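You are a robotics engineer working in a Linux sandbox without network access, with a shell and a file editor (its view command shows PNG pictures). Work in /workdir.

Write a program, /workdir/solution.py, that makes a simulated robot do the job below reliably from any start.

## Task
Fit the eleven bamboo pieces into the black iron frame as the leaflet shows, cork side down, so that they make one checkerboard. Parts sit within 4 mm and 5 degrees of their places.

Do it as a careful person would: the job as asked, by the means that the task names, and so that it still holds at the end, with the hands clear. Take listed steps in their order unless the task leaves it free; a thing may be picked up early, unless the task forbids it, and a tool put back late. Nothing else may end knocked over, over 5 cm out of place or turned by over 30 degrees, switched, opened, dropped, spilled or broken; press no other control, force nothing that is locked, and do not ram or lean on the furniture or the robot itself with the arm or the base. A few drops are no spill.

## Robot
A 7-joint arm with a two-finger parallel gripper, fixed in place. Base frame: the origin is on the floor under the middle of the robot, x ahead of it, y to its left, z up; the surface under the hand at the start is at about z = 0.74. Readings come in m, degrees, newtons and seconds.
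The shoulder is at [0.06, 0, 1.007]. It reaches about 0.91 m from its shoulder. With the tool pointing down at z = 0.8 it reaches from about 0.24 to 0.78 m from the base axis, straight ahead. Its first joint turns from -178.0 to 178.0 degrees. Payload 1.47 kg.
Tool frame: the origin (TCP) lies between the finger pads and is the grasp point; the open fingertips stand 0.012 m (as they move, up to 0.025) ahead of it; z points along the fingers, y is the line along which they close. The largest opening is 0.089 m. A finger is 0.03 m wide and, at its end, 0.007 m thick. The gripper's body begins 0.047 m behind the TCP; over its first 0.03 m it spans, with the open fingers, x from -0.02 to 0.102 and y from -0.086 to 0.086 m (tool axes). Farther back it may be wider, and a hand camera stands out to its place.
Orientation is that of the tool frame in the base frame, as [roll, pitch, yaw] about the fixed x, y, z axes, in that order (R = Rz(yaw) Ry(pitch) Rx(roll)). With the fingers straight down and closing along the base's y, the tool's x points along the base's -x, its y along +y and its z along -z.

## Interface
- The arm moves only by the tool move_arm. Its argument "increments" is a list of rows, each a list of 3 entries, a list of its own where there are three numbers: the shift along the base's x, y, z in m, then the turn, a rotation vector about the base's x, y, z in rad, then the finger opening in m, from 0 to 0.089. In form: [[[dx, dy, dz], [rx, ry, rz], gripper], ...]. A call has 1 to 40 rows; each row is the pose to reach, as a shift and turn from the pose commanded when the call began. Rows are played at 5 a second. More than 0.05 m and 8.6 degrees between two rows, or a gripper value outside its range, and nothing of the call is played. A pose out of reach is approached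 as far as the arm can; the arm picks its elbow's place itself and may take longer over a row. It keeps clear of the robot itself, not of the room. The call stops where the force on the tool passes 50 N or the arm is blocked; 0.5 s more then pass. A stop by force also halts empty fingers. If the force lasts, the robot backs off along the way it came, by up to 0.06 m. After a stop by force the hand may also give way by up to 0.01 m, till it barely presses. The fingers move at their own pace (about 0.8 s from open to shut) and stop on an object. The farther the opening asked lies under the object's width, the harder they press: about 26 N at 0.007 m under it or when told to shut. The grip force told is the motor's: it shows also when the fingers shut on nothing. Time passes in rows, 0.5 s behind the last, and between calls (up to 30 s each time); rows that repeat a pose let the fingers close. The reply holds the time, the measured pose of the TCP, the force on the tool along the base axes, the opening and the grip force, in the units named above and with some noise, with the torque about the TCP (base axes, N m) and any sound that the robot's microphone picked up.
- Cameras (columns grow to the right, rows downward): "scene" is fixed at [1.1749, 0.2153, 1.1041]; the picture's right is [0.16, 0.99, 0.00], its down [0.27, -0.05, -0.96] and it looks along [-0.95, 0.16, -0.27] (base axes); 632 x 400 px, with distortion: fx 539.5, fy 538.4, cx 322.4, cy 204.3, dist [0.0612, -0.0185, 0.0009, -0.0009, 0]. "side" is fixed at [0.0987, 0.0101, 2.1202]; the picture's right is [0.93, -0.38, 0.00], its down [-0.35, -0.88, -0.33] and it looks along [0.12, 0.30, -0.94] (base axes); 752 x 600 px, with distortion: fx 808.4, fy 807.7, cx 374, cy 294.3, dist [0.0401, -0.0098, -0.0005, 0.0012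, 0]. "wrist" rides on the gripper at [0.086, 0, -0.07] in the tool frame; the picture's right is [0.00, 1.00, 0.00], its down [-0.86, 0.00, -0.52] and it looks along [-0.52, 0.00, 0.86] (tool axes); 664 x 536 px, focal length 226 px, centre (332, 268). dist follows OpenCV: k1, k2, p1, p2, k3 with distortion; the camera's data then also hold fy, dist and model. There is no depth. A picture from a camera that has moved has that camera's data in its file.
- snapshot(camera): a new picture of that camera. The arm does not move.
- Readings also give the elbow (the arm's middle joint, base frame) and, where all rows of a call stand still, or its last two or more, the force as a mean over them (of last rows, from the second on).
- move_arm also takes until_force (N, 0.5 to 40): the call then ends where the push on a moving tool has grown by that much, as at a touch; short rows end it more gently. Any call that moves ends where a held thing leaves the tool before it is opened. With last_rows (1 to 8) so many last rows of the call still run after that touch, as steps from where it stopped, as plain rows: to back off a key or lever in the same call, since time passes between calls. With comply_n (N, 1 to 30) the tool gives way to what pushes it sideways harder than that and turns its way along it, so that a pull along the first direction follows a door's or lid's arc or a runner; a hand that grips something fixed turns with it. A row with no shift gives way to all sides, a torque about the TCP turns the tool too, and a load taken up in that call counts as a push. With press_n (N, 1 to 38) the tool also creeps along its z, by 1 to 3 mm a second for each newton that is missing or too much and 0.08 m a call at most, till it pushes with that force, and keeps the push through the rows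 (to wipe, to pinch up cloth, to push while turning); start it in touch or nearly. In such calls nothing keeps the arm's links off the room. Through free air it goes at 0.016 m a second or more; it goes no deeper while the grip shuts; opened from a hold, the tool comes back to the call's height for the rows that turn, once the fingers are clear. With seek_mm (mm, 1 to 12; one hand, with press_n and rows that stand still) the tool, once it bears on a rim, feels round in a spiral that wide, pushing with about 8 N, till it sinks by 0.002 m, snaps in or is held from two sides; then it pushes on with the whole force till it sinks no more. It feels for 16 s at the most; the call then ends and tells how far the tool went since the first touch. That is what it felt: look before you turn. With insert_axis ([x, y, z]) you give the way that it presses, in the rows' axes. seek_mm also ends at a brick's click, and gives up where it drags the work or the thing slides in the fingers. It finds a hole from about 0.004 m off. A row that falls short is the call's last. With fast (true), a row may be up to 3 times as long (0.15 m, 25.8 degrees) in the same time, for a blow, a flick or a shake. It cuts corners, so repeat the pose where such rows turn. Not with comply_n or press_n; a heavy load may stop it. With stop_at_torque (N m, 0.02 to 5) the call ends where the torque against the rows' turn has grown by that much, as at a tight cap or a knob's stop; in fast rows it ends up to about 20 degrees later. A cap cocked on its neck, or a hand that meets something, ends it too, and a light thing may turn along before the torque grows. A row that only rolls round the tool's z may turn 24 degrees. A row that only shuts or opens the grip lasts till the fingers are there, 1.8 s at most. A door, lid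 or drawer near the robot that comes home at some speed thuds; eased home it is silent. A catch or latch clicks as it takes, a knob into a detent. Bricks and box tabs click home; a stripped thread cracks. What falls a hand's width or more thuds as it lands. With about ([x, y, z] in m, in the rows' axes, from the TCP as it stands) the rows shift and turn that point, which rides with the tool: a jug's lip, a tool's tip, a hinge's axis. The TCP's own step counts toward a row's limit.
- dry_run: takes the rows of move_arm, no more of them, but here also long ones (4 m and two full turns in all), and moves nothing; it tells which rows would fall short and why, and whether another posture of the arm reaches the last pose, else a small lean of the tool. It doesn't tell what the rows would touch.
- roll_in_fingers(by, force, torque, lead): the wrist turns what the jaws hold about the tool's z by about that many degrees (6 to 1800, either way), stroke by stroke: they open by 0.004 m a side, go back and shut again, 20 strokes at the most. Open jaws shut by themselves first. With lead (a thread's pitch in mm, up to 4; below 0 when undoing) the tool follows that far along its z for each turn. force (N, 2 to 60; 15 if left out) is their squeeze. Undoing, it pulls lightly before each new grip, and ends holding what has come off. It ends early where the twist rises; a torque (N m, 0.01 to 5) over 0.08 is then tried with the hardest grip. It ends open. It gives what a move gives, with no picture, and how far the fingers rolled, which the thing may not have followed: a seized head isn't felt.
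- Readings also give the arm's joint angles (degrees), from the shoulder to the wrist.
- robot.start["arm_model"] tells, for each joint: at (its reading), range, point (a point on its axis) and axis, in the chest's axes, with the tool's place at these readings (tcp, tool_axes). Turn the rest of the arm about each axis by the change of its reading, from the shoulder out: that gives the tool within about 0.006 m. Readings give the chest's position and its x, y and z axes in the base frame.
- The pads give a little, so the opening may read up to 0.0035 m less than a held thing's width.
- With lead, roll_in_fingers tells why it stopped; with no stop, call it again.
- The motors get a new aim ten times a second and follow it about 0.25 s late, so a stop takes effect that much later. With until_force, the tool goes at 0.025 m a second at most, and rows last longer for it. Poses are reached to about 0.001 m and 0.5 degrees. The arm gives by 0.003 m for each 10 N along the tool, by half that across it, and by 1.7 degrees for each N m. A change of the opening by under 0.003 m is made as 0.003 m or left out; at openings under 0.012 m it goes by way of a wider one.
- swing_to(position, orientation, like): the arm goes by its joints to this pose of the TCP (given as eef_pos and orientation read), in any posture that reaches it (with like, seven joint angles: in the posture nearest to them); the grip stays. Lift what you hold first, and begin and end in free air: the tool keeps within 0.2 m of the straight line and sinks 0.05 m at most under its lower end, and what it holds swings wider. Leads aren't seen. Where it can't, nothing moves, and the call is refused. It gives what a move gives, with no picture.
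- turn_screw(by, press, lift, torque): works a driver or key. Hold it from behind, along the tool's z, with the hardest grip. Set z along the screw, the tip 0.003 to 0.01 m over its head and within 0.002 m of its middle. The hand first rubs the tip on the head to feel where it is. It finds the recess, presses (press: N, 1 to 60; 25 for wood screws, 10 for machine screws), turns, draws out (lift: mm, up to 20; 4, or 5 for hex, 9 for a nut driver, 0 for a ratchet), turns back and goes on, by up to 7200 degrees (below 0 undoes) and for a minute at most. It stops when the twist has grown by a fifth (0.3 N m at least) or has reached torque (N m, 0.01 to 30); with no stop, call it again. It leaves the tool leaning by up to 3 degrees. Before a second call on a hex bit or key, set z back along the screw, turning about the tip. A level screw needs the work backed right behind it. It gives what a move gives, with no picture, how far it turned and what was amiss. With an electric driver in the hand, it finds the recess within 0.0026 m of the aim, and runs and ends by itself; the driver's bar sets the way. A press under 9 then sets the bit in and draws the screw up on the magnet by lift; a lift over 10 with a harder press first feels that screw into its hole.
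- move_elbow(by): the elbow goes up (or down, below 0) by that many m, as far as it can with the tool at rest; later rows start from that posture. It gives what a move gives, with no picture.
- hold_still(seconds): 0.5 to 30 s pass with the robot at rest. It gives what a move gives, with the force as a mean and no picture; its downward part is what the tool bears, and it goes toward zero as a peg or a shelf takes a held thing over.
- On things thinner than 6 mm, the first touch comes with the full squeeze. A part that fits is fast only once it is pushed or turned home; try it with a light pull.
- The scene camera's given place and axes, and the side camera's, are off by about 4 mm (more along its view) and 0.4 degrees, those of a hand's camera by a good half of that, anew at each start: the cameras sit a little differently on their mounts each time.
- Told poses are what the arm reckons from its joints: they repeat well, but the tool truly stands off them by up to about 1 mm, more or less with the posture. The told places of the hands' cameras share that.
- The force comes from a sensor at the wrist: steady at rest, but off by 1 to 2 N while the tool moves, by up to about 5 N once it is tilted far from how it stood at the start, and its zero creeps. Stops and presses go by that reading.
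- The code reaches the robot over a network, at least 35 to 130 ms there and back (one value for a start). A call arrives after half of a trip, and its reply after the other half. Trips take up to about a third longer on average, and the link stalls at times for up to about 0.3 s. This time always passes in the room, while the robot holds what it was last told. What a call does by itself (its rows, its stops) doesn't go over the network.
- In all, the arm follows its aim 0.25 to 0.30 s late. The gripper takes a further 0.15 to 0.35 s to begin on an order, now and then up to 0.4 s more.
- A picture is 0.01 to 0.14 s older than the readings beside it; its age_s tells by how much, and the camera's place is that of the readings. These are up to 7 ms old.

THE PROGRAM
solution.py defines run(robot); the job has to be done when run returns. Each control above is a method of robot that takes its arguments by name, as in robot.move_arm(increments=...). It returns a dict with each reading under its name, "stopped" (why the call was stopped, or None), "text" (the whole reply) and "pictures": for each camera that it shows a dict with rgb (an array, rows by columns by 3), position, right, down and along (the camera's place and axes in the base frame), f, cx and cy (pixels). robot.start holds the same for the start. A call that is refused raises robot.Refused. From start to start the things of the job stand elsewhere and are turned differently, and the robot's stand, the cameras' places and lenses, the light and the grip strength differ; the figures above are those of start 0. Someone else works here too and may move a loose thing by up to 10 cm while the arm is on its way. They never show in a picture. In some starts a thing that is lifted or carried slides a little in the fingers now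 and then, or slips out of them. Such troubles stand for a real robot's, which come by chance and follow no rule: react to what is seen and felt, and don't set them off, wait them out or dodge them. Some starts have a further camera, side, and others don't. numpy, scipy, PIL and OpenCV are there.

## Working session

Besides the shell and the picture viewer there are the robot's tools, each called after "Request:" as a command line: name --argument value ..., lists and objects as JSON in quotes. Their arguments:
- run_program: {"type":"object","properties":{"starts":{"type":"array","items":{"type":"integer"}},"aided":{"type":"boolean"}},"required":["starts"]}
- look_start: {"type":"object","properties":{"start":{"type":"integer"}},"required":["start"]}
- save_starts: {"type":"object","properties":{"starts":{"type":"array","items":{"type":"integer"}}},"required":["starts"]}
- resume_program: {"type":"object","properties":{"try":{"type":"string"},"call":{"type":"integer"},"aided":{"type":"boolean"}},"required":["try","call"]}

Start 0 reads:
t: 0.0
eef_pos: [0.3506, 0.3167, 1.0086]
orientation: [-180.0, 0.0, -180.0]
wrist_force: [0.0, 0.0, 0.0]
wrist_torque: [0.0, 0.0, 0.0]
grip_width: 0.0888
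grip_force: 0.1
joint angles: [46.3, -9.0, 1.2, 119.8, 0.2, 69.2, -132.6]
elbow: [0.064, 0.005, 1.3049]
chest position: [0.0002, -0.0001, 1.0072]
chest axes: [[1.0, -0.0002, 0.0], [0.0002, 1.0, 0.0], [0.0, 0.0, 1.0]]
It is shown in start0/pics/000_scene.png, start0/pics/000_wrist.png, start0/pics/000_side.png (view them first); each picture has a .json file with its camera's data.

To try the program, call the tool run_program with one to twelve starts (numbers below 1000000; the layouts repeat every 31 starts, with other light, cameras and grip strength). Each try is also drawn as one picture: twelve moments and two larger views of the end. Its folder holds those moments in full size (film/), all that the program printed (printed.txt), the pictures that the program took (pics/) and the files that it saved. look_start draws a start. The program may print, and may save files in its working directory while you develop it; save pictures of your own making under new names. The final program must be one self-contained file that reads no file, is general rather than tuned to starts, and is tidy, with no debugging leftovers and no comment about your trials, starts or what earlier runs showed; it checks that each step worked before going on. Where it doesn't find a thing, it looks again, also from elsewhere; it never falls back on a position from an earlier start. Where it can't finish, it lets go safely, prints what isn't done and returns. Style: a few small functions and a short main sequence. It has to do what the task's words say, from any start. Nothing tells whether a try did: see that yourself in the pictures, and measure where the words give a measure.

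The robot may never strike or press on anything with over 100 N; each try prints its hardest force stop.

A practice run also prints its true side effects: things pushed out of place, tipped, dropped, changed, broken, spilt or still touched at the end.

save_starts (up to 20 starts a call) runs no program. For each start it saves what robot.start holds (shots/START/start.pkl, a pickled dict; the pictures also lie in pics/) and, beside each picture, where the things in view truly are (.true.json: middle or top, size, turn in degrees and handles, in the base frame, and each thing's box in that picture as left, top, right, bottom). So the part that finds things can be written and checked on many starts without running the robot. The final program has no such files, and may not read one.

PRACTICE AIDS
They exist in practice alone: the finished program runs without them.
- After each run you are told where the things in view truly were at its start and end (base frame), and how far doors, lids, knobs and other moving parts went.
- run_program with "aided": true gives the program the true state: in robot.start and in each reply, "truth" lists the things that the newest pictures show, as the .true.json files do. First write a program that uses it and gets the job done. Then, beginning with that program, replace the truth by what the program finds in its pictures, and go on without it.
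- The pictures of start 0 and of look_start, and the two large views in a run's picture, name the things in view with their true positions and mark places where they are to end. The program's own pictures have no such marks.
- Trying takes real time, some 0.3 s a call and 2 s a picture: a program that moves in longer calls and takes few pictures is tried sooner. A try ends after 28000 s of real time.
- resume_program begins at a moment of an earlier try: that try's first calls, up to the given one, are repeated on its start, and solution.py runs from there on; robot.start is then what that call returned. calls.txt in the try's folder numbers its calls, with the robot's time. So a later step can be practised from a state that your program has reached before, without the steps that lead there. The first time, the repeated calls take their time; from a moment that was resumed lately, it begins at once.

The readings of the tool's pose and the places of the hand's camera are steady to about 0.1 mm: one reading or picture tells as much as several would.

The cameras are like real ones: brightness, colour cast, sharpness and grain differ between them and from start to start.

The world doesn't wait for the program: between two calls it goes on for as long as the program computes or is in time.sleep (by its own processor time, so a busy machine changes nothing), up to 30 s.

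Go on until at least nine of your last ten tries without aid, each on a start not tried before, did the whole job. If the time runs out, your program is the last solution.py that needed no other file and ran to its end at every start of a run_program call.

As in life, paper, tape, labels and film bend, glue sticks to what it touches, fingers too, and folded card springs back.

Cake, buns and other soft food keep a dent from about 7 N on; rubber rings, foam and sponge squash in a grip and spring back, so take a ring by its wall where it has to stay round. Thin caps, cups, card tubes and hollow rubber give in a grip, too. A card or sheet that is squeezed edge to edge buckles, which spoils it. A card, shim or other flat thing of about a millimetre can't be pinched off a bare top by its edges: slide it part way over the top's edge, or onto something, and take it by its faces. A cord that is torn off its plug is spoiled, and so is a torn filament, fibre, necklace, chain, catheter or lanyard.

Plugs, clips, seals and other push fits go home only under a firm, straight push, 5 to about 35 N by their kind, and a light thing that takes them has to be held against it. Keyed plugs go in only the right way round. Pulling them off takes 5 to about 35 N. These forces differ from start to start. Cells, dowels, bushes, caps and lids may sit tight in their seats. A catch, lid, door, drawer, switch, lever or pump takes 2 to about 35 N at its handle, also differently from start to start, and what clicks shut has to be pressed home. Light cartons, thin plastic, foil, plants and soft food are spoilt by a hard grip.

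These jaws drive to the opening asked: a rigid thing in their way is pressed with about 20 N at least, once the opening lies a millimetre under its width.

```bash
cd /workdir; ls -laR . | head -50; cat start0/pics/*.json; nproc; free -g; python3 -V; python3 -c "import cv2, scipy, numpy; print(cv2.__version__, scipy.__version__, numpy.__version__)"; pip list 2>/dev/null
```

```text
.:
total 16
drwxr-xr-x  4 agent agent 4096 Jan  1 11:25 .
drwxr-xr-x 22 root  root  4096 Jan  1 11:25 ..
drwxr-xr-x  2 agent agent 4096 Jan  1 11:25 pics
drwxr-xr-x  3 agent agent 4096 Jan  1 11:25 start0

./pics:
total 8
drwxr-xr-x 2 agent agent 4096 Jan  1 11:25 .
drwxr-xr-x 4 agent agent 4096 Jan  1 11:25 ..

./start0:
total 12
drwxr-xr-x 3 agent agent 4096 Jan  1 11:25 .
drwxr-xr-x 4 agent agent 4096 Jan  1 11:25 ..
drwxr-xr-x 2 agent agent 4096 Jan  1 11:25 pics

./start0/pics:
total 1544
drwxr-xr-x 2 agent agent   4096 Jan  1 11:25 .
drwxr-xr-x 3 agent agent   4096 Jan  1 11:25 ..
-rw-r--r-- 1 agent agent    276 Jan  1  1970 000_scene.json
-rw-r--r-- 1 agent agent 361924 Jan  1  1970 000_scene.png
-rw-r--r-- 1 agent agent    275 Jan  1  1970 000_side.json
-rw-r--r-- 1 agent agent 665426 Jan  1  1970 000_side.png
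-rw-r--r-- 1 agent agent    195 Jan  1  1970 000_wrist.json
-rw-r--r-- 1 agent agent 525188 Jan  1  1970 000_wrist.png
{"position": [1.1749, 0.2153, 1.1041], "right": [0.1644, 0.9864, 0.0], "down": [0.2703, -0.0451, -0.9617], "along": [-0.9486, 0.1581, -0.2741], "f": 539.5, "cx": 322.4, "cy": 204.3, "fy": 538.4, "dist": [0.0612, -0.0185, 0.0009, -0.0009, 0], "model": "radial", "age_s": 0.038}{"position": [0.0987, 0.0101, 2.1202], "right": [0.9268, -0.3755, 0.0], "down": [-0.3546, -0.8752, -0.329], "along": [0.1235, 0.305, -0.9443], "f": 808.4, "cx": 374.0, "cy": 294.3, "fy": 807.7, "dist": [0.0401, -0.0098, -0.0005, 0.0012, 0], "model": "radial", "age_s": 0.051}{"position": [0.2649, 0.3167, 1.0797], "right": [0.0023, 1.0, -0.0009], "down": [0.855, -0.0014, 0.5186], "along": [0.5186, -0.0021, -0.855], "f": 226.5, "cx": 332.0, "cy": 268.0, "age_s": 0.046}2
               total        used        free      shared  buff/cache   available
Mem:               3           0           3           0           0           3
Swap:              0           0           0
Python 3.13.15
4.12.0 1.16.1 2.3.5
```

View /workdir/start0/pics/000_scene.png

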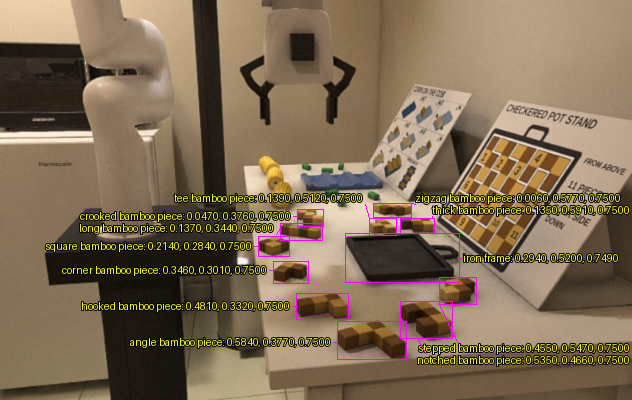

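View /workdir/start0/pics/000_wrist.png

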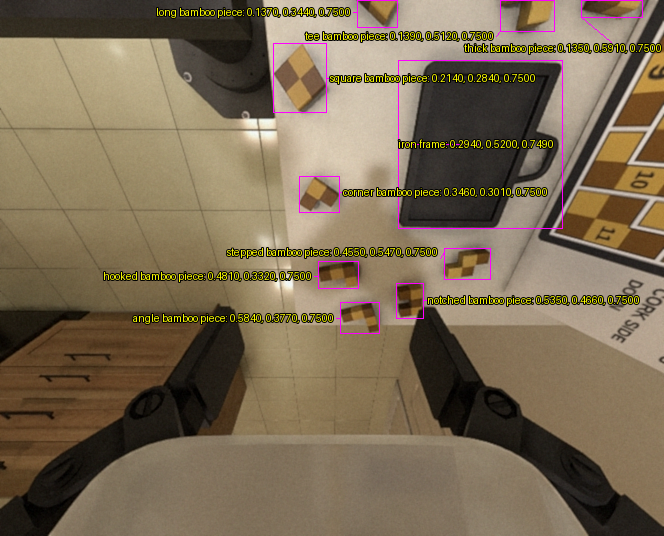

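View /workdir/start0/pics/000_side.png

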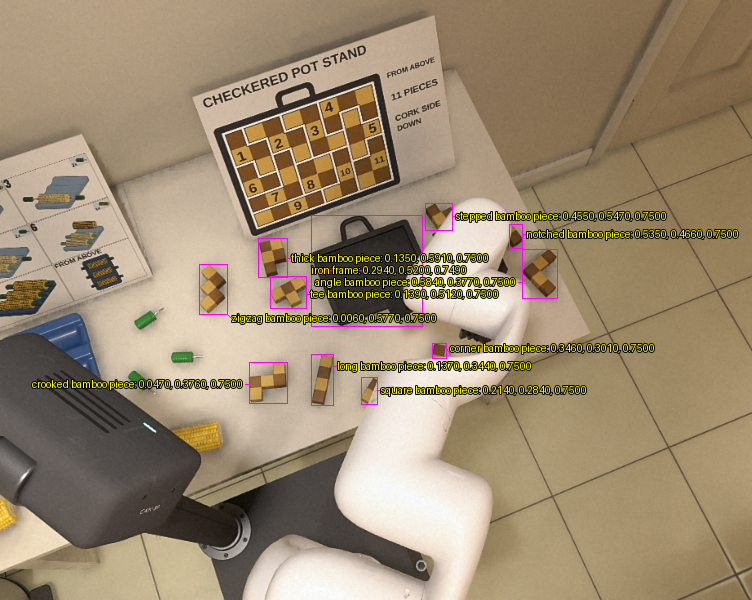

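Request:
save_starts --starts '[0,1,2,3,4,5,6,7,8,9,10,11,12,13,14,15]'

```text
shots/0: start.pkl, pics/000_scene.true.json, pics/000_wrist.true.json, pics/000_side.true.json
shots/1: start.pkl, pics/000_scene.true.json, pics/000_wrist.true.json, pics/000_side.true.json
shots/2: start.pkl, pics/000_scene.true.json, pics/000_wrist.true.json, pics/000_side.true.json
shots/3: start.pkl, pics/000_scene.true.json, pics/000_wrist.true.json, pics/000_side.true.json
shots/4: start.pkl, pics/000_scene.true.json, pics/000_wrist.true.json, pics/000_side.true.json
shots/5: start.pkl, pics/000_scene.true.json, pics/000_wrist.true.json, pics/000_side.true.json
shots/6: start.pkl, pics/000_scene.true.json, pics/000_wrist.true.json, pics/000_side.true.json
shots/7: start.pkl, pics/000_scene.true.json, pics/000_wrist.true.json, pics/000_side.true.json
shots/8: start.pkl, pics/000_scene.true.json, pics/000_wrist.true.json, pics/000_side.true.json
shots/9: start.pkl, pics/000_scene.true.json, pics/000_wrist.true.json, pics/000_side.true.json
shots/10: start.pkl, pics/000_scene.true.json, pics/000_wrist.true.json, pics/000_side.true.json
shots/11: start.pkl, pics/000_scene.true.json, pics/000_wrist.true.json, pics/000_side.true.json
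shots/12: start.pkl, pics/000_scene.true.json, pics/000_wrist.true.json, pics/000_side.true.json
shots/13: start.pkl, pics/000_scene.true.json, pics/000_wrist.true.json, pics/000_side.true.json
shots/14: start.pkl, pics/000_scene.true.json, pics/000_wrist.true.json, pics/000_side.true.json
shots/15: start.pkl, pics/000_scene.true.json, pics/000_wrist.true.json, pics/000_side.true.json
```

```bash
cd /workdir; ls -R shots/0; cat shots/0/pics/000_side.true.json; python3 -c "
import pickle
s=pickle.load(open('shots/0/start.pkl','rb'))
for k,v in s.items():
    if k=='pictures':
        for c,p in v.items(): print(c,{a:(b if a!='rgb' else b.shape) for a,b in p.items()})
    else: print(k,v)
"
```

```text
shots/0:
pics
start.pkl

shots/0/pics:
000_scene.json
000_scene.png
000_scene.true.json
000_side.json
000_side.png
000_side.true.json
000_wrist.json
000_wrist.png
000_wrist.true.json
{"time_s": 0.0, "things": [{"name": "iron frame", "centre": [0.294, 0.52, 0.749], "size": [0.191, 0.193, 0.017], "yaw": -1.0, "tilt": 0, "foot_top_z": [0.74, 0.757], "box": [311, 215, 422, 326]}, {"name": "long bamboo piece", "centre": [0.137, 0.344, 0.75], "size": [0.083, 0.02, 0.02], "yaw": -122.0, "tilt": 0, "foot_top_z": [0.74, 0.76], "box": [311, 354, 333, 405]}, {"name": "square bamboo piece", "centre": [0.214, 0.284, 0.75], "size": [0.041, 0.041, 0.02], "yaw": 126.0, "tilt": 0, "foot_top_z": [0.74, 0.76], "box": [361, 377, 377, 404]}, {"name": "corner bamboo piece", "centre": [0.346, 0.301, 0.75], "size": [0.041, 0.041, 0.02], "yaw": -33.0, "tilt": 0, "foot_top_z": [0.74, 0.76], "box": [432, 343, 446, 358]}, {"name": "hooked bamboo piece", "centre": [0.481, 0.332, 0.75], "size": [0.041, 0.062, 0.02], "yaw": -168.0, "tilt": 0, "foot_top_z": [0.74, 0.76]}, {"name": "stepped bamboo piece",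 "centre": [0.455, 0.547, 0.75], "size": [0.041, 0.062, 0.02], "yaw": 9.0, "tilt": 0, "foot_top_z": [0.74, 0.76], "box": [425, 203, 452, 230]}, {"name": "tee bamboo piece", "centre": [0.139, 0.512, 0.75], "size": [0.041, 0.062, 0.02], "yaw": -83.0, "tilt": 0, "foot_top_z": [0.74, 0.76], "box": [270, 276, 306, 308]}, {"name": "notched bamboo piece", "centre": [0.535, 0.466, 0.75], "size": [0.062, 0.041, 0.02], "yaw": 12.0, "tilt": 0, "foot_top_z": [0.74, 0.76], "box": [509, 224, 522, 248]}, {"name": "thick bamboo piece", "centre": [0.135, 0.591, 0.75], "size": [0.041, 0.062, 0.02], "yaw": 173.0, "tilt": 0, "foot_top_z": [0.74, 0.76], "box": [258, 238, 287, 277]}, {"name": "zigzag bamboo piece", "centre": [0.006, 0.577, 0.75], "size": [0.062, 0.062, 0.02], "yaw": -66.0, "tilt": 0, "foot_top_z": [0.74, 0.76], "box": [199, 264, 227, 314]}, {"name": "angle bamboo piece", "centre": [0.584, 0.377, 0.75], "size": [0.062, 0.062, 0.02], "yaw": -162.0, "tilt": 0, "foot_top_z": [0.74, 0.76], "box": [522, 249, 557, 298]}, {"name": "crooked bamboo piece", "centre": [0.047, 0.376, 0.75], "size": [0.062, 0.062, 0.02], "yaw": 73.0, "tilt": 0, "foot_top_z": [0.74, 0.76], "box": [249, 362, 287, 403]}]}stopped None
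text t: 0.0
eef_pos: [0.3506, 0.3167, 1.0086]
orientation: [-180.0, 0.0, -180.0]
wrist_force: [0.0, 0.0, 0.0]
wrist_torque: [0.0, 0.0, 0.0]
grip_width: 0.0888
grip_force: 0.1
joint angles: [46.3, -9.0, 1.2, 119.8, 0.2, 69.2, -132.6]
elbow: [0.064, 0.005, 1.3049]
chest position: [0.0002, -0.0001, 1.0072]
chest axes: [[1.0, -0.0002, 0.0], [0.0002, 1.0, 0.0], [0.0, 0.0, 1.0]]
t 0.0
eef_pos [0.3506, 0.3167, 1.0086]
orientation [-180.0, 0.0, -180.0]
wrist_force [0.0, 0.0, 0.0]
wrist_torque [0.0, 0.0, 0.0]
grip_width 0.0888
grip_force 0.1
joint angles [46.3, -9.0, 1.2, 119.8, 0.2, 69.2, -132.6]
elbow [0.064, 0.005, 1.3049]
chest position [0.0002, -0.0001, 1.0072]
chest axes [[1.0, -0.0002, 0.0], [0.0002, 1.0, 0.0], [0.0, 0.0, 1.0]]
scene {'position': array([1.1749, 0.2153, 1.1041]), 'right': array([0.1644, 0.9864, 0.    ]), 'down': array([ 0.2703, -0.0451, -0.9617]), 'along': array([-0.9486,  0.1581, -0.2741]), 'f': 539.5, 'cx': 322.4, 'cy': 204.3, 'fy': 538.4, 'dist': array([ 0.0612, -0.0185,  0.0009, -0.0009,  0.    ]), 'model': 'radial', 'age_s': 0.038, 'rgb': (400, 632, 3)}
wrist {'position': array([0.2649, 0.3167, 1.0797]), 'right': array([ 2.3e-03,  1.0e+00, -9.0e-04]), 'down': array([ 0.855 , -0.0014,  0.5186]), 'along': array([ 0.5186, -0.0021, -0.855 ]), 'f': 226.5, 'cx': 332.0, 'cy': 268.0, 'age_s': 0.046, 'rgb': (536, 664, 3)}
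side {'position': array([0.0987, 0.0101, 2.1202]), 'right': array([ 0.9268, -0.3755,  0.    ]), 'down': array([-0.3546, -0.8752, -0.329 ]), 'along': array([ 0.1235,  0.305 , -0.9443]), 'f': 808.4, 'cx': 374.0, 'cy': 294.3, 'fy': 807.7, 'dist': array([ 0.0401, -0.0098, -0.0005,  0.0012,  0.    ]), 'model': 'radial', 'age_s': 0.051, 'rgb': (600, 752, 3)}
arm_model {'at': [46.27, -8.97, 1.15, 119.77, 0.17, 69.21, -132.64], 'range': [[-175.0, 175.0], [-116.0, 118.0], [-175.0, 175.0], [-3.0, 181.0], [-175.0, 175.0], [-95.0, 178.0], [-175.0, 175.0]], 'point': [[0.06, 0.0, 0.0], [0.06, 0.0, 0.0], [0.0284, -0.033, 0.2894], [0.0635, 0.0052, 0.2976], [0.2989, 0.2611, 0.2484], [0.2989, 0.2611, 0.2484], [0.3504, 0.3169, 0.1514]], 'axis': [[0.0, 0.0, 1.0], [-0.7226, 0.6912, 0.0], [-0.1078, -0.1127, 0.9878], [-0.7362, 0.6767, -0.0031], [0.6334, 0.6875, -0.3552], [-0.7355, 0.6775, -0.0003], [0.0, -0.0004, -1.0]], 'slides': [False, False, False, False, False, False, False], 'tcp': [0.3504, 0.3168, 0.0016], 'tool_axes': [[-1.0, 0.0002, 0.0], [0.0002, 1.0, -0.0004], [0.0, -0.0004, -1.0]]}
```

Request:
save_starts --starts '[16,17,18,19]'

```text
shots/16: start.pkl, pics/000_scene.true.json, pics/000_wrist.true.json, pics/000_side.true.json
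shots/17: start.pkl, pics/000_scene.true.json, pics/000_wrist.true.json, pics/000_side.true.json
shots/18: start.pkl, pics/000_scene.true.json, pics/000_wrist.true.json, pics/000_side.true.json
shots/19: start.pkl, pics/000_scene.true.json, pics/000_wrist.true.json, pics/000_side.true.json
```

Request:
save_starts --starts '[20,21,22,23,24,25,26,27,28,29,30,31,32,33,62]'

```text
shots/20: start.pkl, pics/000_scene.true.json, pics/000_wrist.true.json, pics/000_side.true.json
shots/21: start.pkl, pics/000_scene.true.json, pics/000_wrist.true.json, pics/000_side.true.json
shots/22: start.pkl, pics/000_scene.true.json, pics/000_wrist.true.json, pics/000_side.true.json
shots/23: start.pkl, pics/000_scene.true.json, pics/000_wrist.true.json, pics/000_side.true.json
shots/24: start.pkl, pics/000_scene.true.json, pics/000_wrist.true.json, pics/000_side.true.json
shots/25: start.pkl, pics/000_scene.true.json, pics/000_wrist.true.json, pics/000_side.true.json
shots/26: start.pkl, pics/000_scene.true.json, pics/000_wrist.true.json, pics/000_side.true.json
shots/27: start.pkl, pics/000_scene.true.json, pics/000_wrist.true.json, pics/000_side.true.json
shots/28: start.pkl, pics/000_scene.true.json, pics/000_wrist.true.json, pics/000_side.true.json
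shots/29: start.pkl, pics/000_scene.true.json, pics/000_wrist.true.json, pics/000_side.true.json
shots/30: start.pkl, pics/000_scene.true.json, pics/000_wrist.true.json, pics/000_side.true.json
shots/31: start.pkl, pics/000_scene.true.json, pics/000_wrist.true.json, pics/000_side.true.json
shots/32: start.pkl, pics/000_scene.true.json, pics/000_wrist.true.json, pics/000_side.true.json
shots/33: start.pkl, pics/000_scene.true.json, pics/000_wrist.true.json, pics/000_side.true.json
shots/62: start.pkl, pics/000_scene.true.json, pics/000_wrist.true.json, pics/000_side.true.json
```

```bash
cd /workdir; mkdir -p dev; python3 -c "
import pickle,json,glob,os
import numpy as np
for i in sorted(int(x) for x in os.listdir('shots')):
    s=pickle.load(open(f'shots/{i}/start.pkl','rb'))
    th={}
    for f in glob.glob(f'shots/{i}/pics/*.true.json'):
        for t in json.load(open(f))['things']: th[t['name']]=t
    fr=th.get('iron frame')
    P=np.array([t['centre'] for n,t in th.items() if 'piece' in n])
    r=np.hypot(P[:,0],P[:,1])
    print(i,list(s['pictures']),s['eef_pos'],s['orientation'],s['chest position'][2],fr['centre'],fr['size'],fr['yaw'],len(th),P.min(0),P.max(0),r.min().round(2),r.max().round(2),set(t['tilt'] for t in th.values()))
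"
```

```text
0 ['scene', 'wrist', 'side'] [0.3506, 0.3167, 1.0086] [-180.0, 0.0, -180.0] 1.0072 [0.294, 0.52, 0.749] [0.191, 0.193, 0.017] -1.0 12 [0.006 0.284 0.75 ] [0.584 0.591 0.75 ] 0.36 0.71 {0}
1 ['scene', 'wrist', 'side'] [0.2894, 0.3388, 0.9968] [-180.0, 0.0, -180.0] 1.0069 [0.562, -0.005, 0.749] [0.191, 0.193, 0.017] -94.0 14 [ 0.342 -0.235  0.75 ] [0.648 0.289 0.75 ] 0.35 0.7 {0, 90}
2 ['scene', 'wrist', 'side'] [0.1062, 0.4485, 1.0279] [179.9, 0.0, -180.0] 1.007 [0.364, 0.518, 0.749] [0.191, 0.193, 0.017] -1.0 14 [0.048 0.282 0.75 ] [0.613 0.564 0.75 ] 0.39 0.81 {0, 90}
3 ['scene', 'wrist', 'side'] [0.2281, 0.3619, 1.056] [-180.0, 0.0, -180.0] 1.0069 [0.369, 0.57, 0.749] [0.191, 0.193, 0.017] -3.0 14 [0.094 0.319 0.75 ] [0.625 0.611 0.75 ] 0.35 0.85 {0, 90}
4 ['scene', 'wrist', 'side'] [0.0362, 0.4894, 0.9859] [180.0, 0.0, -180.0] 1.007 [0.36, 0.565, 0.749] [0.191, 0.193, 0.017] 0.0 14 [0.07  0.335 0.75 ] [0.617 0.716 0.75 ] 0.41 0.83 {0, 90}
5 ['scene', 'wrist', 'side'] [0.2343, 0.32, 1.0062] [-180.0, 0.0, 180.0] 1.0071 [0.305, 0.517, 0.749] [0.191, 0.193, 0.017] 86.0 14 [0.02  0.319 0.75 ] [0.517 0.578 0.75 ] 0.37 0.74 {0, 90}
6 ['scene', 'wrist', 'side'] [0.2285, 0.2749, 1.0385] [-179.9, 0.0, 179.9] 1.007 [0.41, 0.565, 0.749] [0.191, 0.193, 0.017] 0.0 14 [0.119 0.334 0.75 ] [0.67 0.69 0.75] 0.39 0.77 {0, 90}
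7 ['scene', 'wrist', 'side'] [0.3946, 0.3598, 1.0565] [179.9, 0.0, -180.0] 1.0069 [0.462, 0.526, 0.749] [0.191, 0.193, 0.017] -1.0 13 [0.166 0.278 0.75 ] [0.674 0.567 0.75 ] 0.34 0.82 {0}
8 ['scene', 'wrist', 'side'] [0.1792, 0.4087, 1.0101] [179.9, 0.0, -180.0] 1.007 [0.41, 0.515, 0.749] [0.191, 0.193, 0.017] 0.0 14 [0.163 0.293 0.75 ] [0.661 0.54  0.75 ] 0.36 0.82 {0, 90}
9 ['scene', 'wrist', 'side'] [-0.01, 0.3908, 1.0289] [180.0, 0.0, 180.0] 1.0071 [0.461, 0.573, 0.749] [0.191, 0.193, 0.017] 2.0 14 [0.188 0.346 0.75 ] [0.678 0.626 0.75 ] 0.41 0.89 {0, 90}
10 ['scene', 'wrist', 'side'] [0.4294, 0.2698, 1.0664] [-180.0, -0.1, -179.9] 1.007 [0.239, 0.487, 0.749] [0.191, 0.193, 0.017] 3.0 12 [-0.021  0.318  0.75 ] [0.513 0.647 0.75 ] 0.35 0.72 {0}
11 ['scene', 'wrist', 'side'] [0.3667, 0.115, 1.0577] [180.0, 0.0, -180.0] 1.0068 [0.41, 0.518, 0.749] [0.191, 0.193, 0.017] 0.0 12 [0.103 0.291 0.75 ] [0.616 0.572 0.75 ] 0.32 0.82 {0}
12 ['scene', 'wrist', 'side'] [0.1406, 0.5053, 1.0788] [180.0, 0.0, 180.0] 1.0071 [0.406, 0.517, 0.749] [0.191, 0.193, 0.017] 1.0 14 [0.118 0.281 0.75 ] [0.668 0.624 0.75 ] 0.36 0.91 {0, 90}
13 ['scene', 'wrist', 'side'] [0.2781, 0.3899, 1.0347] [-180.0, 0.0, 180.0] 1.0071 [0.403, 0.407, 0.749] [0.191, 0.193, 0.017] -42.0 13 [0.082 0.171 0.75 ] [0.584 0.725 0.75 ] 0.41 0.78 {0}
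14 ['scene', 'wrist', 'side'] [0.3781, 0.3408, 1.0104] [180.0, 0.0, -180.0] 1.0068 [0.334, 0.505, 0.749] [0.191, 0.193, 0.017] 2.0 13 [0.028 0.302 0.75 ] [0.605 0.651 0.75 ] 0.33 0.84 {0}
15 ['scene', 'wrist', 'side'] [0.37, 0.1286, 1.0647] [180.0, 0.1, 180.0] 1.0071 [0.518, 0.51, 0.749] [0.191, 0.193, 0.017] 85.0 12 [0.176 0.295 0.75 ] [0.712 0.579 0.75 ] 0.37 0.9 {0}
16 ['scene', 'wrist', 'side'] [0.3173, 0.3311, 1.0669] [180.0, 0.0, 180.0] 1.0072 [0.314, 0.487, 0.749] [0.191, 0.193, 0.017] -4.0 12 [-0.009  0.307  0.75 ] [0.577 0.601 0.75 ] 0.41 0.71 {0}
17 ['scene', 'wrist', 'side'] [0.4518, 0.1008, 0.9785] [179.8, -0.1, 179.8] 1.007 [0.41, 0.565, 0.749] [0.191, 0.193, 0.017] 0.0 12 [0.122 0.349 0.75 ] [0.669 0.677 0.75 ] 0.43 0.86 {0}
18 ['scene', 'wrist', 'side'] [0.1551, 0.368, 1.0628] [-180.0, 0.0, -179.9] 1.0071 [0.405, 0.508, 0.749] [0.191, 0.193, 0.017] -6.0 14 [0.102 0.31  0.75 ] [0.665 0.587 0.75 ] 0.36 0.8 {0, 90}
19 ['scene', 'wrist', 'side'] [-0.0296, 0.408, 0.9991] [-180.0, 0.0, 180.0] 1.0069 [0.372, 0.511, 0.749] [0.191, 0.193, 0.017] -1.0 14 [0.066 0.304 0.75 ] [0.6   0.581 0.75 ] 0.34 0.82 {0, 90}
20 ['scene', 'wrist', 'side'] [0.4566, -0.0788, 1.0625] [-179.9, 0.0, -180.0] 1.007 [0.722, -0.049, 0.749] [0.191, 0.193, 0.017] -95.0 12 [ 0.491 -0.217  0.75 ] [0.823 0.314 0.75 ] 0.52 0.88 {0}
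21 ['scene', 'wrist', 'side'] [0.2298, 0.3406, 0.9983] [-180.0, 0.1, -180.0] 1.007 [0.317, 0.597, 0.749] [0.191, 0.193, 0.017] -1.0 13 [0.021 0.385 0.75 ] [0.539 0.678 0.75 ] 0.4 0.84 {0}
22 ['scene', 'wrist', 'side'] [0.4191, 0.3312, 1.0261] [-180.0, 0.0, 179.9] 1.007 [0.368, 0.497, 0.749] [0.191, 0.193, 0.017] 0.0 13 [0.081 0.295 0.75 ] [0.617 0.532 0.75 ] 0.33 0.76 {0}
23 ['scene', 'wrist', 'side'] [0.4475, 0.1189, 0.9887] [180.0, 0.0, 180.0] 1.007 [0.398, 0.57, 0.749] [0.191, 0.193, 0.017] 2.0 12 [0.136 0.324 0.75 ] [0.654 0.651 0.75 ] 0.39 0.87 {0}
24 ['scene', 'wrist', 'side'] [0.458, 0.0684, 1.0379] [-180.0, 0.0, 179.9] 1.0068 [0.46, 0.515, 0.749] [0.191, 0.193, 0.017] 0.0 12 [0.208 0.267 0.75 ] [0.73  0.566 0.75 ] 0.38 0.86 {0}
25 ['scene', 'wrist', 'side'] [0.1119, 0.5217, 1.0513] [180.0, 0.0, 179.9] 1.0069 [0.41, 0.565, 0.749] [0.191, 0.193, 0.017] 0.0 14 [0.115 0.335 0.75 ] [0.652 0.653 0.75 ] 0.4 0.82 {0, 90}
26 ['scene', 'wrist', 'side'] [0.0311, 0.4586, 1.0469] [180.0, 0.0, 180.0] 1.0069 [0.422, 0.516, 0.749] [0.191, 0.193, 0.017] -4.0 14 [0.119 0.286 0.75 ] [0.667 0.668 0.75 ] 0.33 0.89 {0, 90}
27 ['scene', 'wrist', 'side'] [0.1024, 0.5091, 1.0584] [180.0, 0.0, 180.0] 1.0071 [0.41, 0.565, 0.749] [0.191, 0.193, 0.017] 0.0 14 [0.129 0.329 0.75 ] [0.601 0.759 0.75 ] 0.39 0.82 {0, 90}
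28 ['scene', 'wrist', 'side'] [0.2099, 0.3901, 1.049] [-179.9, 0.0, 180.0] 1.0071 [0.411, 0.5, 0.749] [0.191, 0.193, 0.017] 0.0 14 [0.111 0.299 0.75 ] [0.64  0.593 0.75 ] 0.39 0.81 {0, 90}
29 ['scene', 'wrist', 'side'] [0.1615, 0.4825, 0.9956] [180.0, 0.0, 180.0] 1.007 [0.364, 0.518, 0.749] [0.191, 0.193, 0.017] 1.0 15 [0.048 0.318 0.75 ] [0.593 0.582 0.75 ] 0.37 0.82 {0, 90}
30 ['scene', 'wrist', 'side'] [0.3975, 0.1711, 1.0629] [-180.0, 0.1, 180.0] 1.0071 [0.412, 0.521, 0.749] [0.191, 0.193, 0.017] -1.0 12 [0.124 0.3   0.75 ] [0.674 0.573 0.75 ] 0.37 0.81 {0}
31 ['scene', 'wrist', 'side'] [0.3848, 0.3703, 1.0716] [180.0, 0.0, 180.0] 1.007 [0.294, 0.52, 0.749] [0.191, 0.193, 0.017] -1.0 13 [0.006 0.284 0.75 ] [0.584 0.591 0.75 ] 0.36 0.71 {0}
32 ['scene', 'wrist', 'side'] [0.3956, 0.2405, 1.0468] [180.0, 0.0, 180.0] 1.0071 [0.562, -0.005, 0.749] [0.191, 0.193, 0.017] -94.0 14 [ 0.342 -0.235  0.75 ] [0.648 0.289 0.75 ] 0.35 0.7 {0, 90}
33 ['scene', 'wrist', 'side'] [0.408, 0.2182, 1.0252] [-180.0, 0.0, -179.9] 1.0069 [0.364, 0.518, 0.749] [0.191, 0.193, 0.017] -1.0 12 [0.048 0.282 0.75 ] [0.613 0.564 0.75 ] 0.39 0.81 {0}
62 ['scene', 'wrist', 'side'] [0.4302, 0.3168, 1.0282] [180.0, 0.0, -180.0] 1.0069 [0.294, 0.52, 0.749] [0.191, 0.193, 0.017] 0.0 12 [0.006 0.284 0.75 ] [0.584 0.591 0.75 ] 0.36 0.71 {0}
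```

```bash
cd /workdir; cat > dev/mont.py <<'E'
import pickle,sys,cv2,numpy as np
cam=sys.argv[1]; out=sys.argv[2]; ids=[int(x) for x in sys.argv[3:]]
ims=[]
for i in ids:
    s=pickle.load(open(f'/workdir/shots/{i}/start.pkl','rb'))
    im=s['pictures'][cam]['rgb'][:,:,::-1].copy()
    im=cv2.resize(im,(640,int(im.shape[0]*640/im.shape[1])),interpolation=cv2.INTER_AREA)
    cv2.putText(im,str(i),(5,25),0,0.9,(0,0,255),2)
    ims.append(im)
H=max(i.shape[0] for i in ims)
ims=[cv2.copyMakeBorder(i,0,H-i.shape[0],0,0,0) for i in ims]
while len(ims)%3: ims.append(np.zeros_like(ims[0]))
cv2.imwrite(out,np.vstack([np.hstack(ims[k:k+3]) for k in range(0,len(ims),3)]))
E
python3 dev/mont.py side dev/m1.png 0 1 2 3 4 5 ; python3 dev/mont.py scene dev/m2.png 0 1 2 3 4 5 6 7 8
python3 -c "
import json
for i in (1,2,7,29):
  import glob
  th={}
  for f in glob.glob(f'shots/{i}/pics/*.true.json'):
        for t in json.load(open(f))['things']: th[t['name']]=t
  for t in th.values():
    if 'piece' not in t['name']: print(i,t)
"
```

```text
1 {'name': 'iron frame', 'centre': [0.562, -0.005, 0.749], 'size': [0.191, 0.193, 0.017], 'yaw': -94.0, 'tilt': 0, 'foot_top_z': [0.74, 0.757], 'box': [312, 231, 440, 296]}
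1 {'name': 'half corn cob', 'centre': [0.378, 0.59, 0.762], 'size': [0.11, 0.045, 0.045], 'yaw': -94.0, 'tilt': 0, 'foot_top_z': [0.74, 0.785], 'box': [172, 165, 199, 194]}
1 {'name': 'corn holder', 'centre': [0.504, 0.453, 0.749], 'size': [0.018, 0.018, 0.058], 'yaw': 30.0, 'tilt': 90, 'foot_top_z': [0.74, 0.758], 'box': [247, 185, 264, 196]}
2 {'name': 'iron frame', 'centre': [0.364, 0.518, 0.749], 'size': [0.191, 0.193, 0.017], 'yaw': -1.0, 'tilt': 0, 'foot_top_z': [0.74, 0.757], 'box': [356, 218, 471, 280]}
2 {'name': 'corn holder', 'centre': [-0.103, 0.454, 0.749], 'size': [0.018, 0.018, 0.058], 'yaw': 120.0, 'tilt': 90, 'foot_top_z': [0.74, 0.758], 'box': [328, 159, 347, 169]}
2 {'name': 'half corn cob', 'centre': [-0.06, 0.328, 0.762], 'size': [0.11, 0.045, 0.045], 'yaw': -10.0, 'tilt': 0, 'foot_top_z': [0.74, 0.785], 'box': [280, 152, 301, 184]}
7 {'name': 'iron frame', 'centre': [0.462, 0.526, 0.749], 'size': [0.191, 0.193, 0.017], 'yaw': -1.0, 'tilt': 0, 'foot_top_z': [0.74, 0.757], 'box': [355, 222, 483, 285]}
7 {'name': 'leaflet', 'centre': [0.46, 0.737, 0.873], 'size': [0.42, 0.193, 0.265], 'yaw': 0.0, 'tilt': 0, 'foot_top_z': [0.74, 1.005], 'box': [417, 75, 655, 298]}
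29 {'name': 'iron frame', 'centre': [0.364, 0.518, 0.749], 'size': [0.191, 0.193, 0.017], 'yaw': 1.0, 'tilt': 0, 'foot_top_z': [0.74, 0.757], 'box': [335, 227, 465, 287]}
29 {'name': 'corn holder', 'centre': [-0.057, 0.566, 0.749], 'size': [0.018, 0.018, 0.058], 'yaw': -165.0, 'tilt': 90, 'foot_top_z': [0.74, 0.758], 'box': [276, 188, 296, 198]}
29 {'name': 'half corn cob', 'centre': [-0.06, 0.328, 0.762], 'size': [0.11, 0.045, 0.045], 'yaw': -10.0, 'tilt': 0, 'foot_top_z': [0.74, 0.785], 'box': [182, 194, 218, 227]}
29 {'name': 'leaflet', 'centre': [0.36, 0.737, 0.873], 'size': [0.42, 0.193, 0.265], 'yaw': 0.0, 'tilt': 0, 'foot_top_z': [0.74, 1.005], 'box': [369, 87, 608, 270]}
```

View /workdir/dev/m1.png

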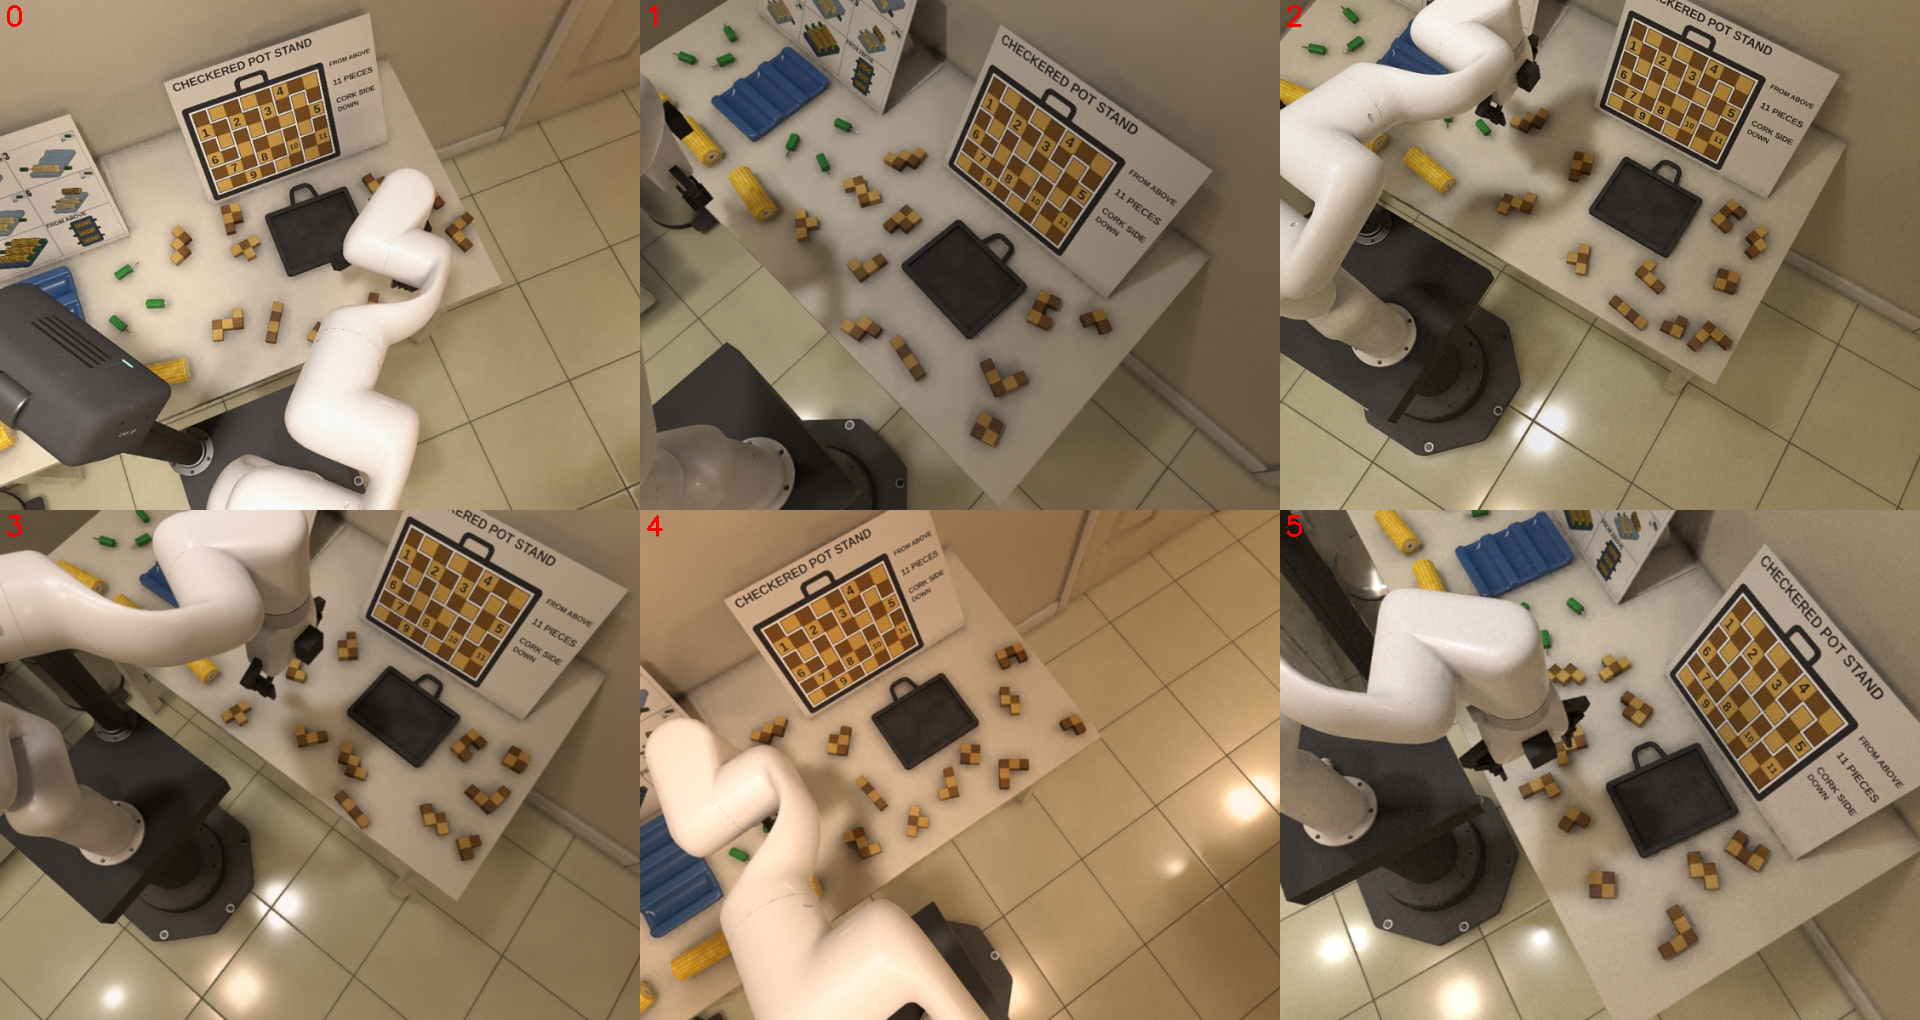

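View /workdir/dev/m2.png

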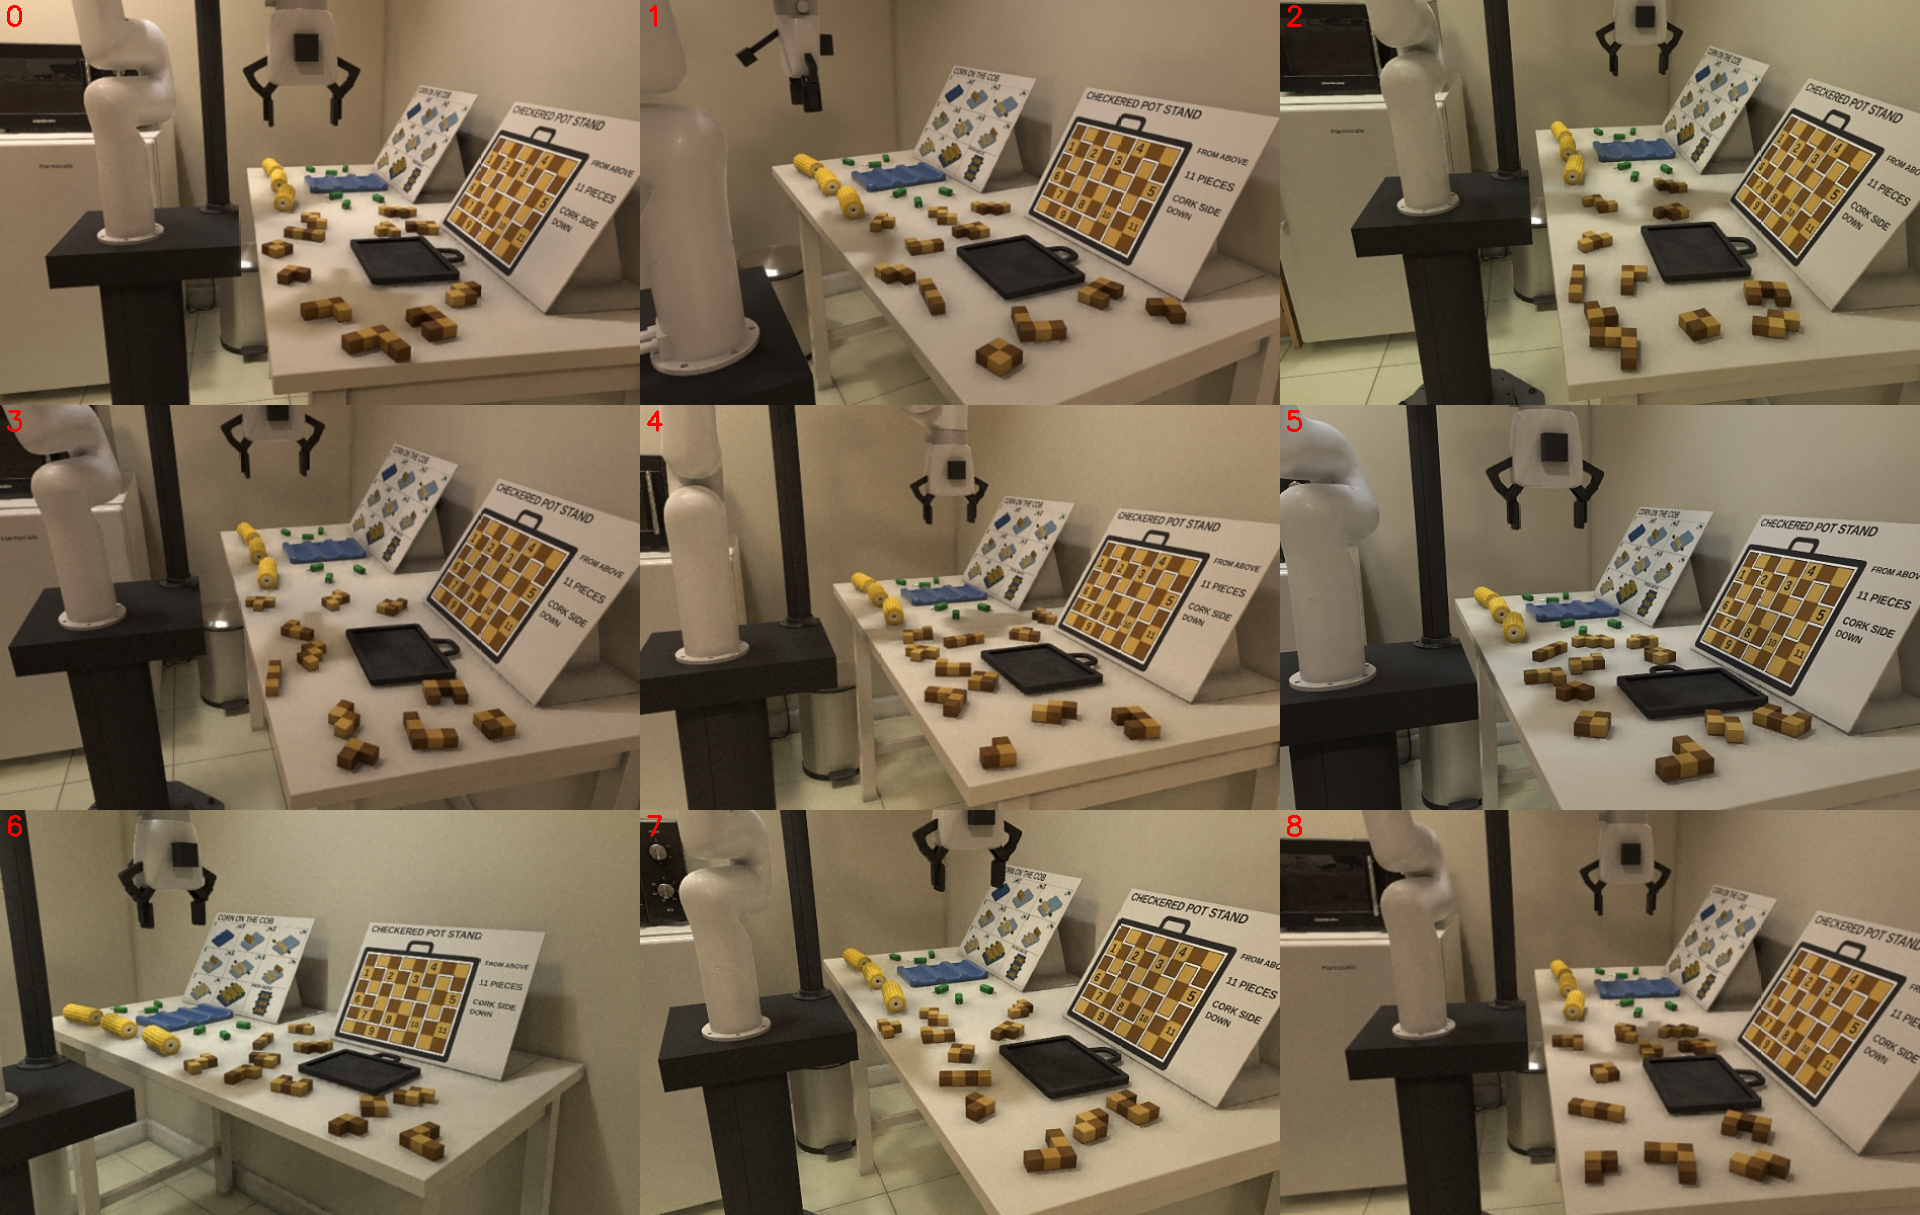

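```bash
cd /workdir; cat > dev/leaf.py <<'E'
import pickle,sys,cv2,numpy as np
s=pickle.load(open(f'/workdir/shots/1/start.pkl','rb'))
im=s['pictures']['side']['rgb'][:,:,::-1].copy()
print(im.shape)
c=im[20:380,340:700]
cv2.imwrite('dev/l.png',cv2.resize(c,None,fx=3.5,fy=3.5,interpolation=cv2.INTER_CUBIC))
E
python3 dev/leaf.py; python3 dev/mont.py side dev/m1.png 6 7 8 9 10 11 12 13 14 ;python3 dev/mont.py side dev/m2.png 15 17 20 23 24 26 27 31 62
```

```text
(600, 752, 3)
```

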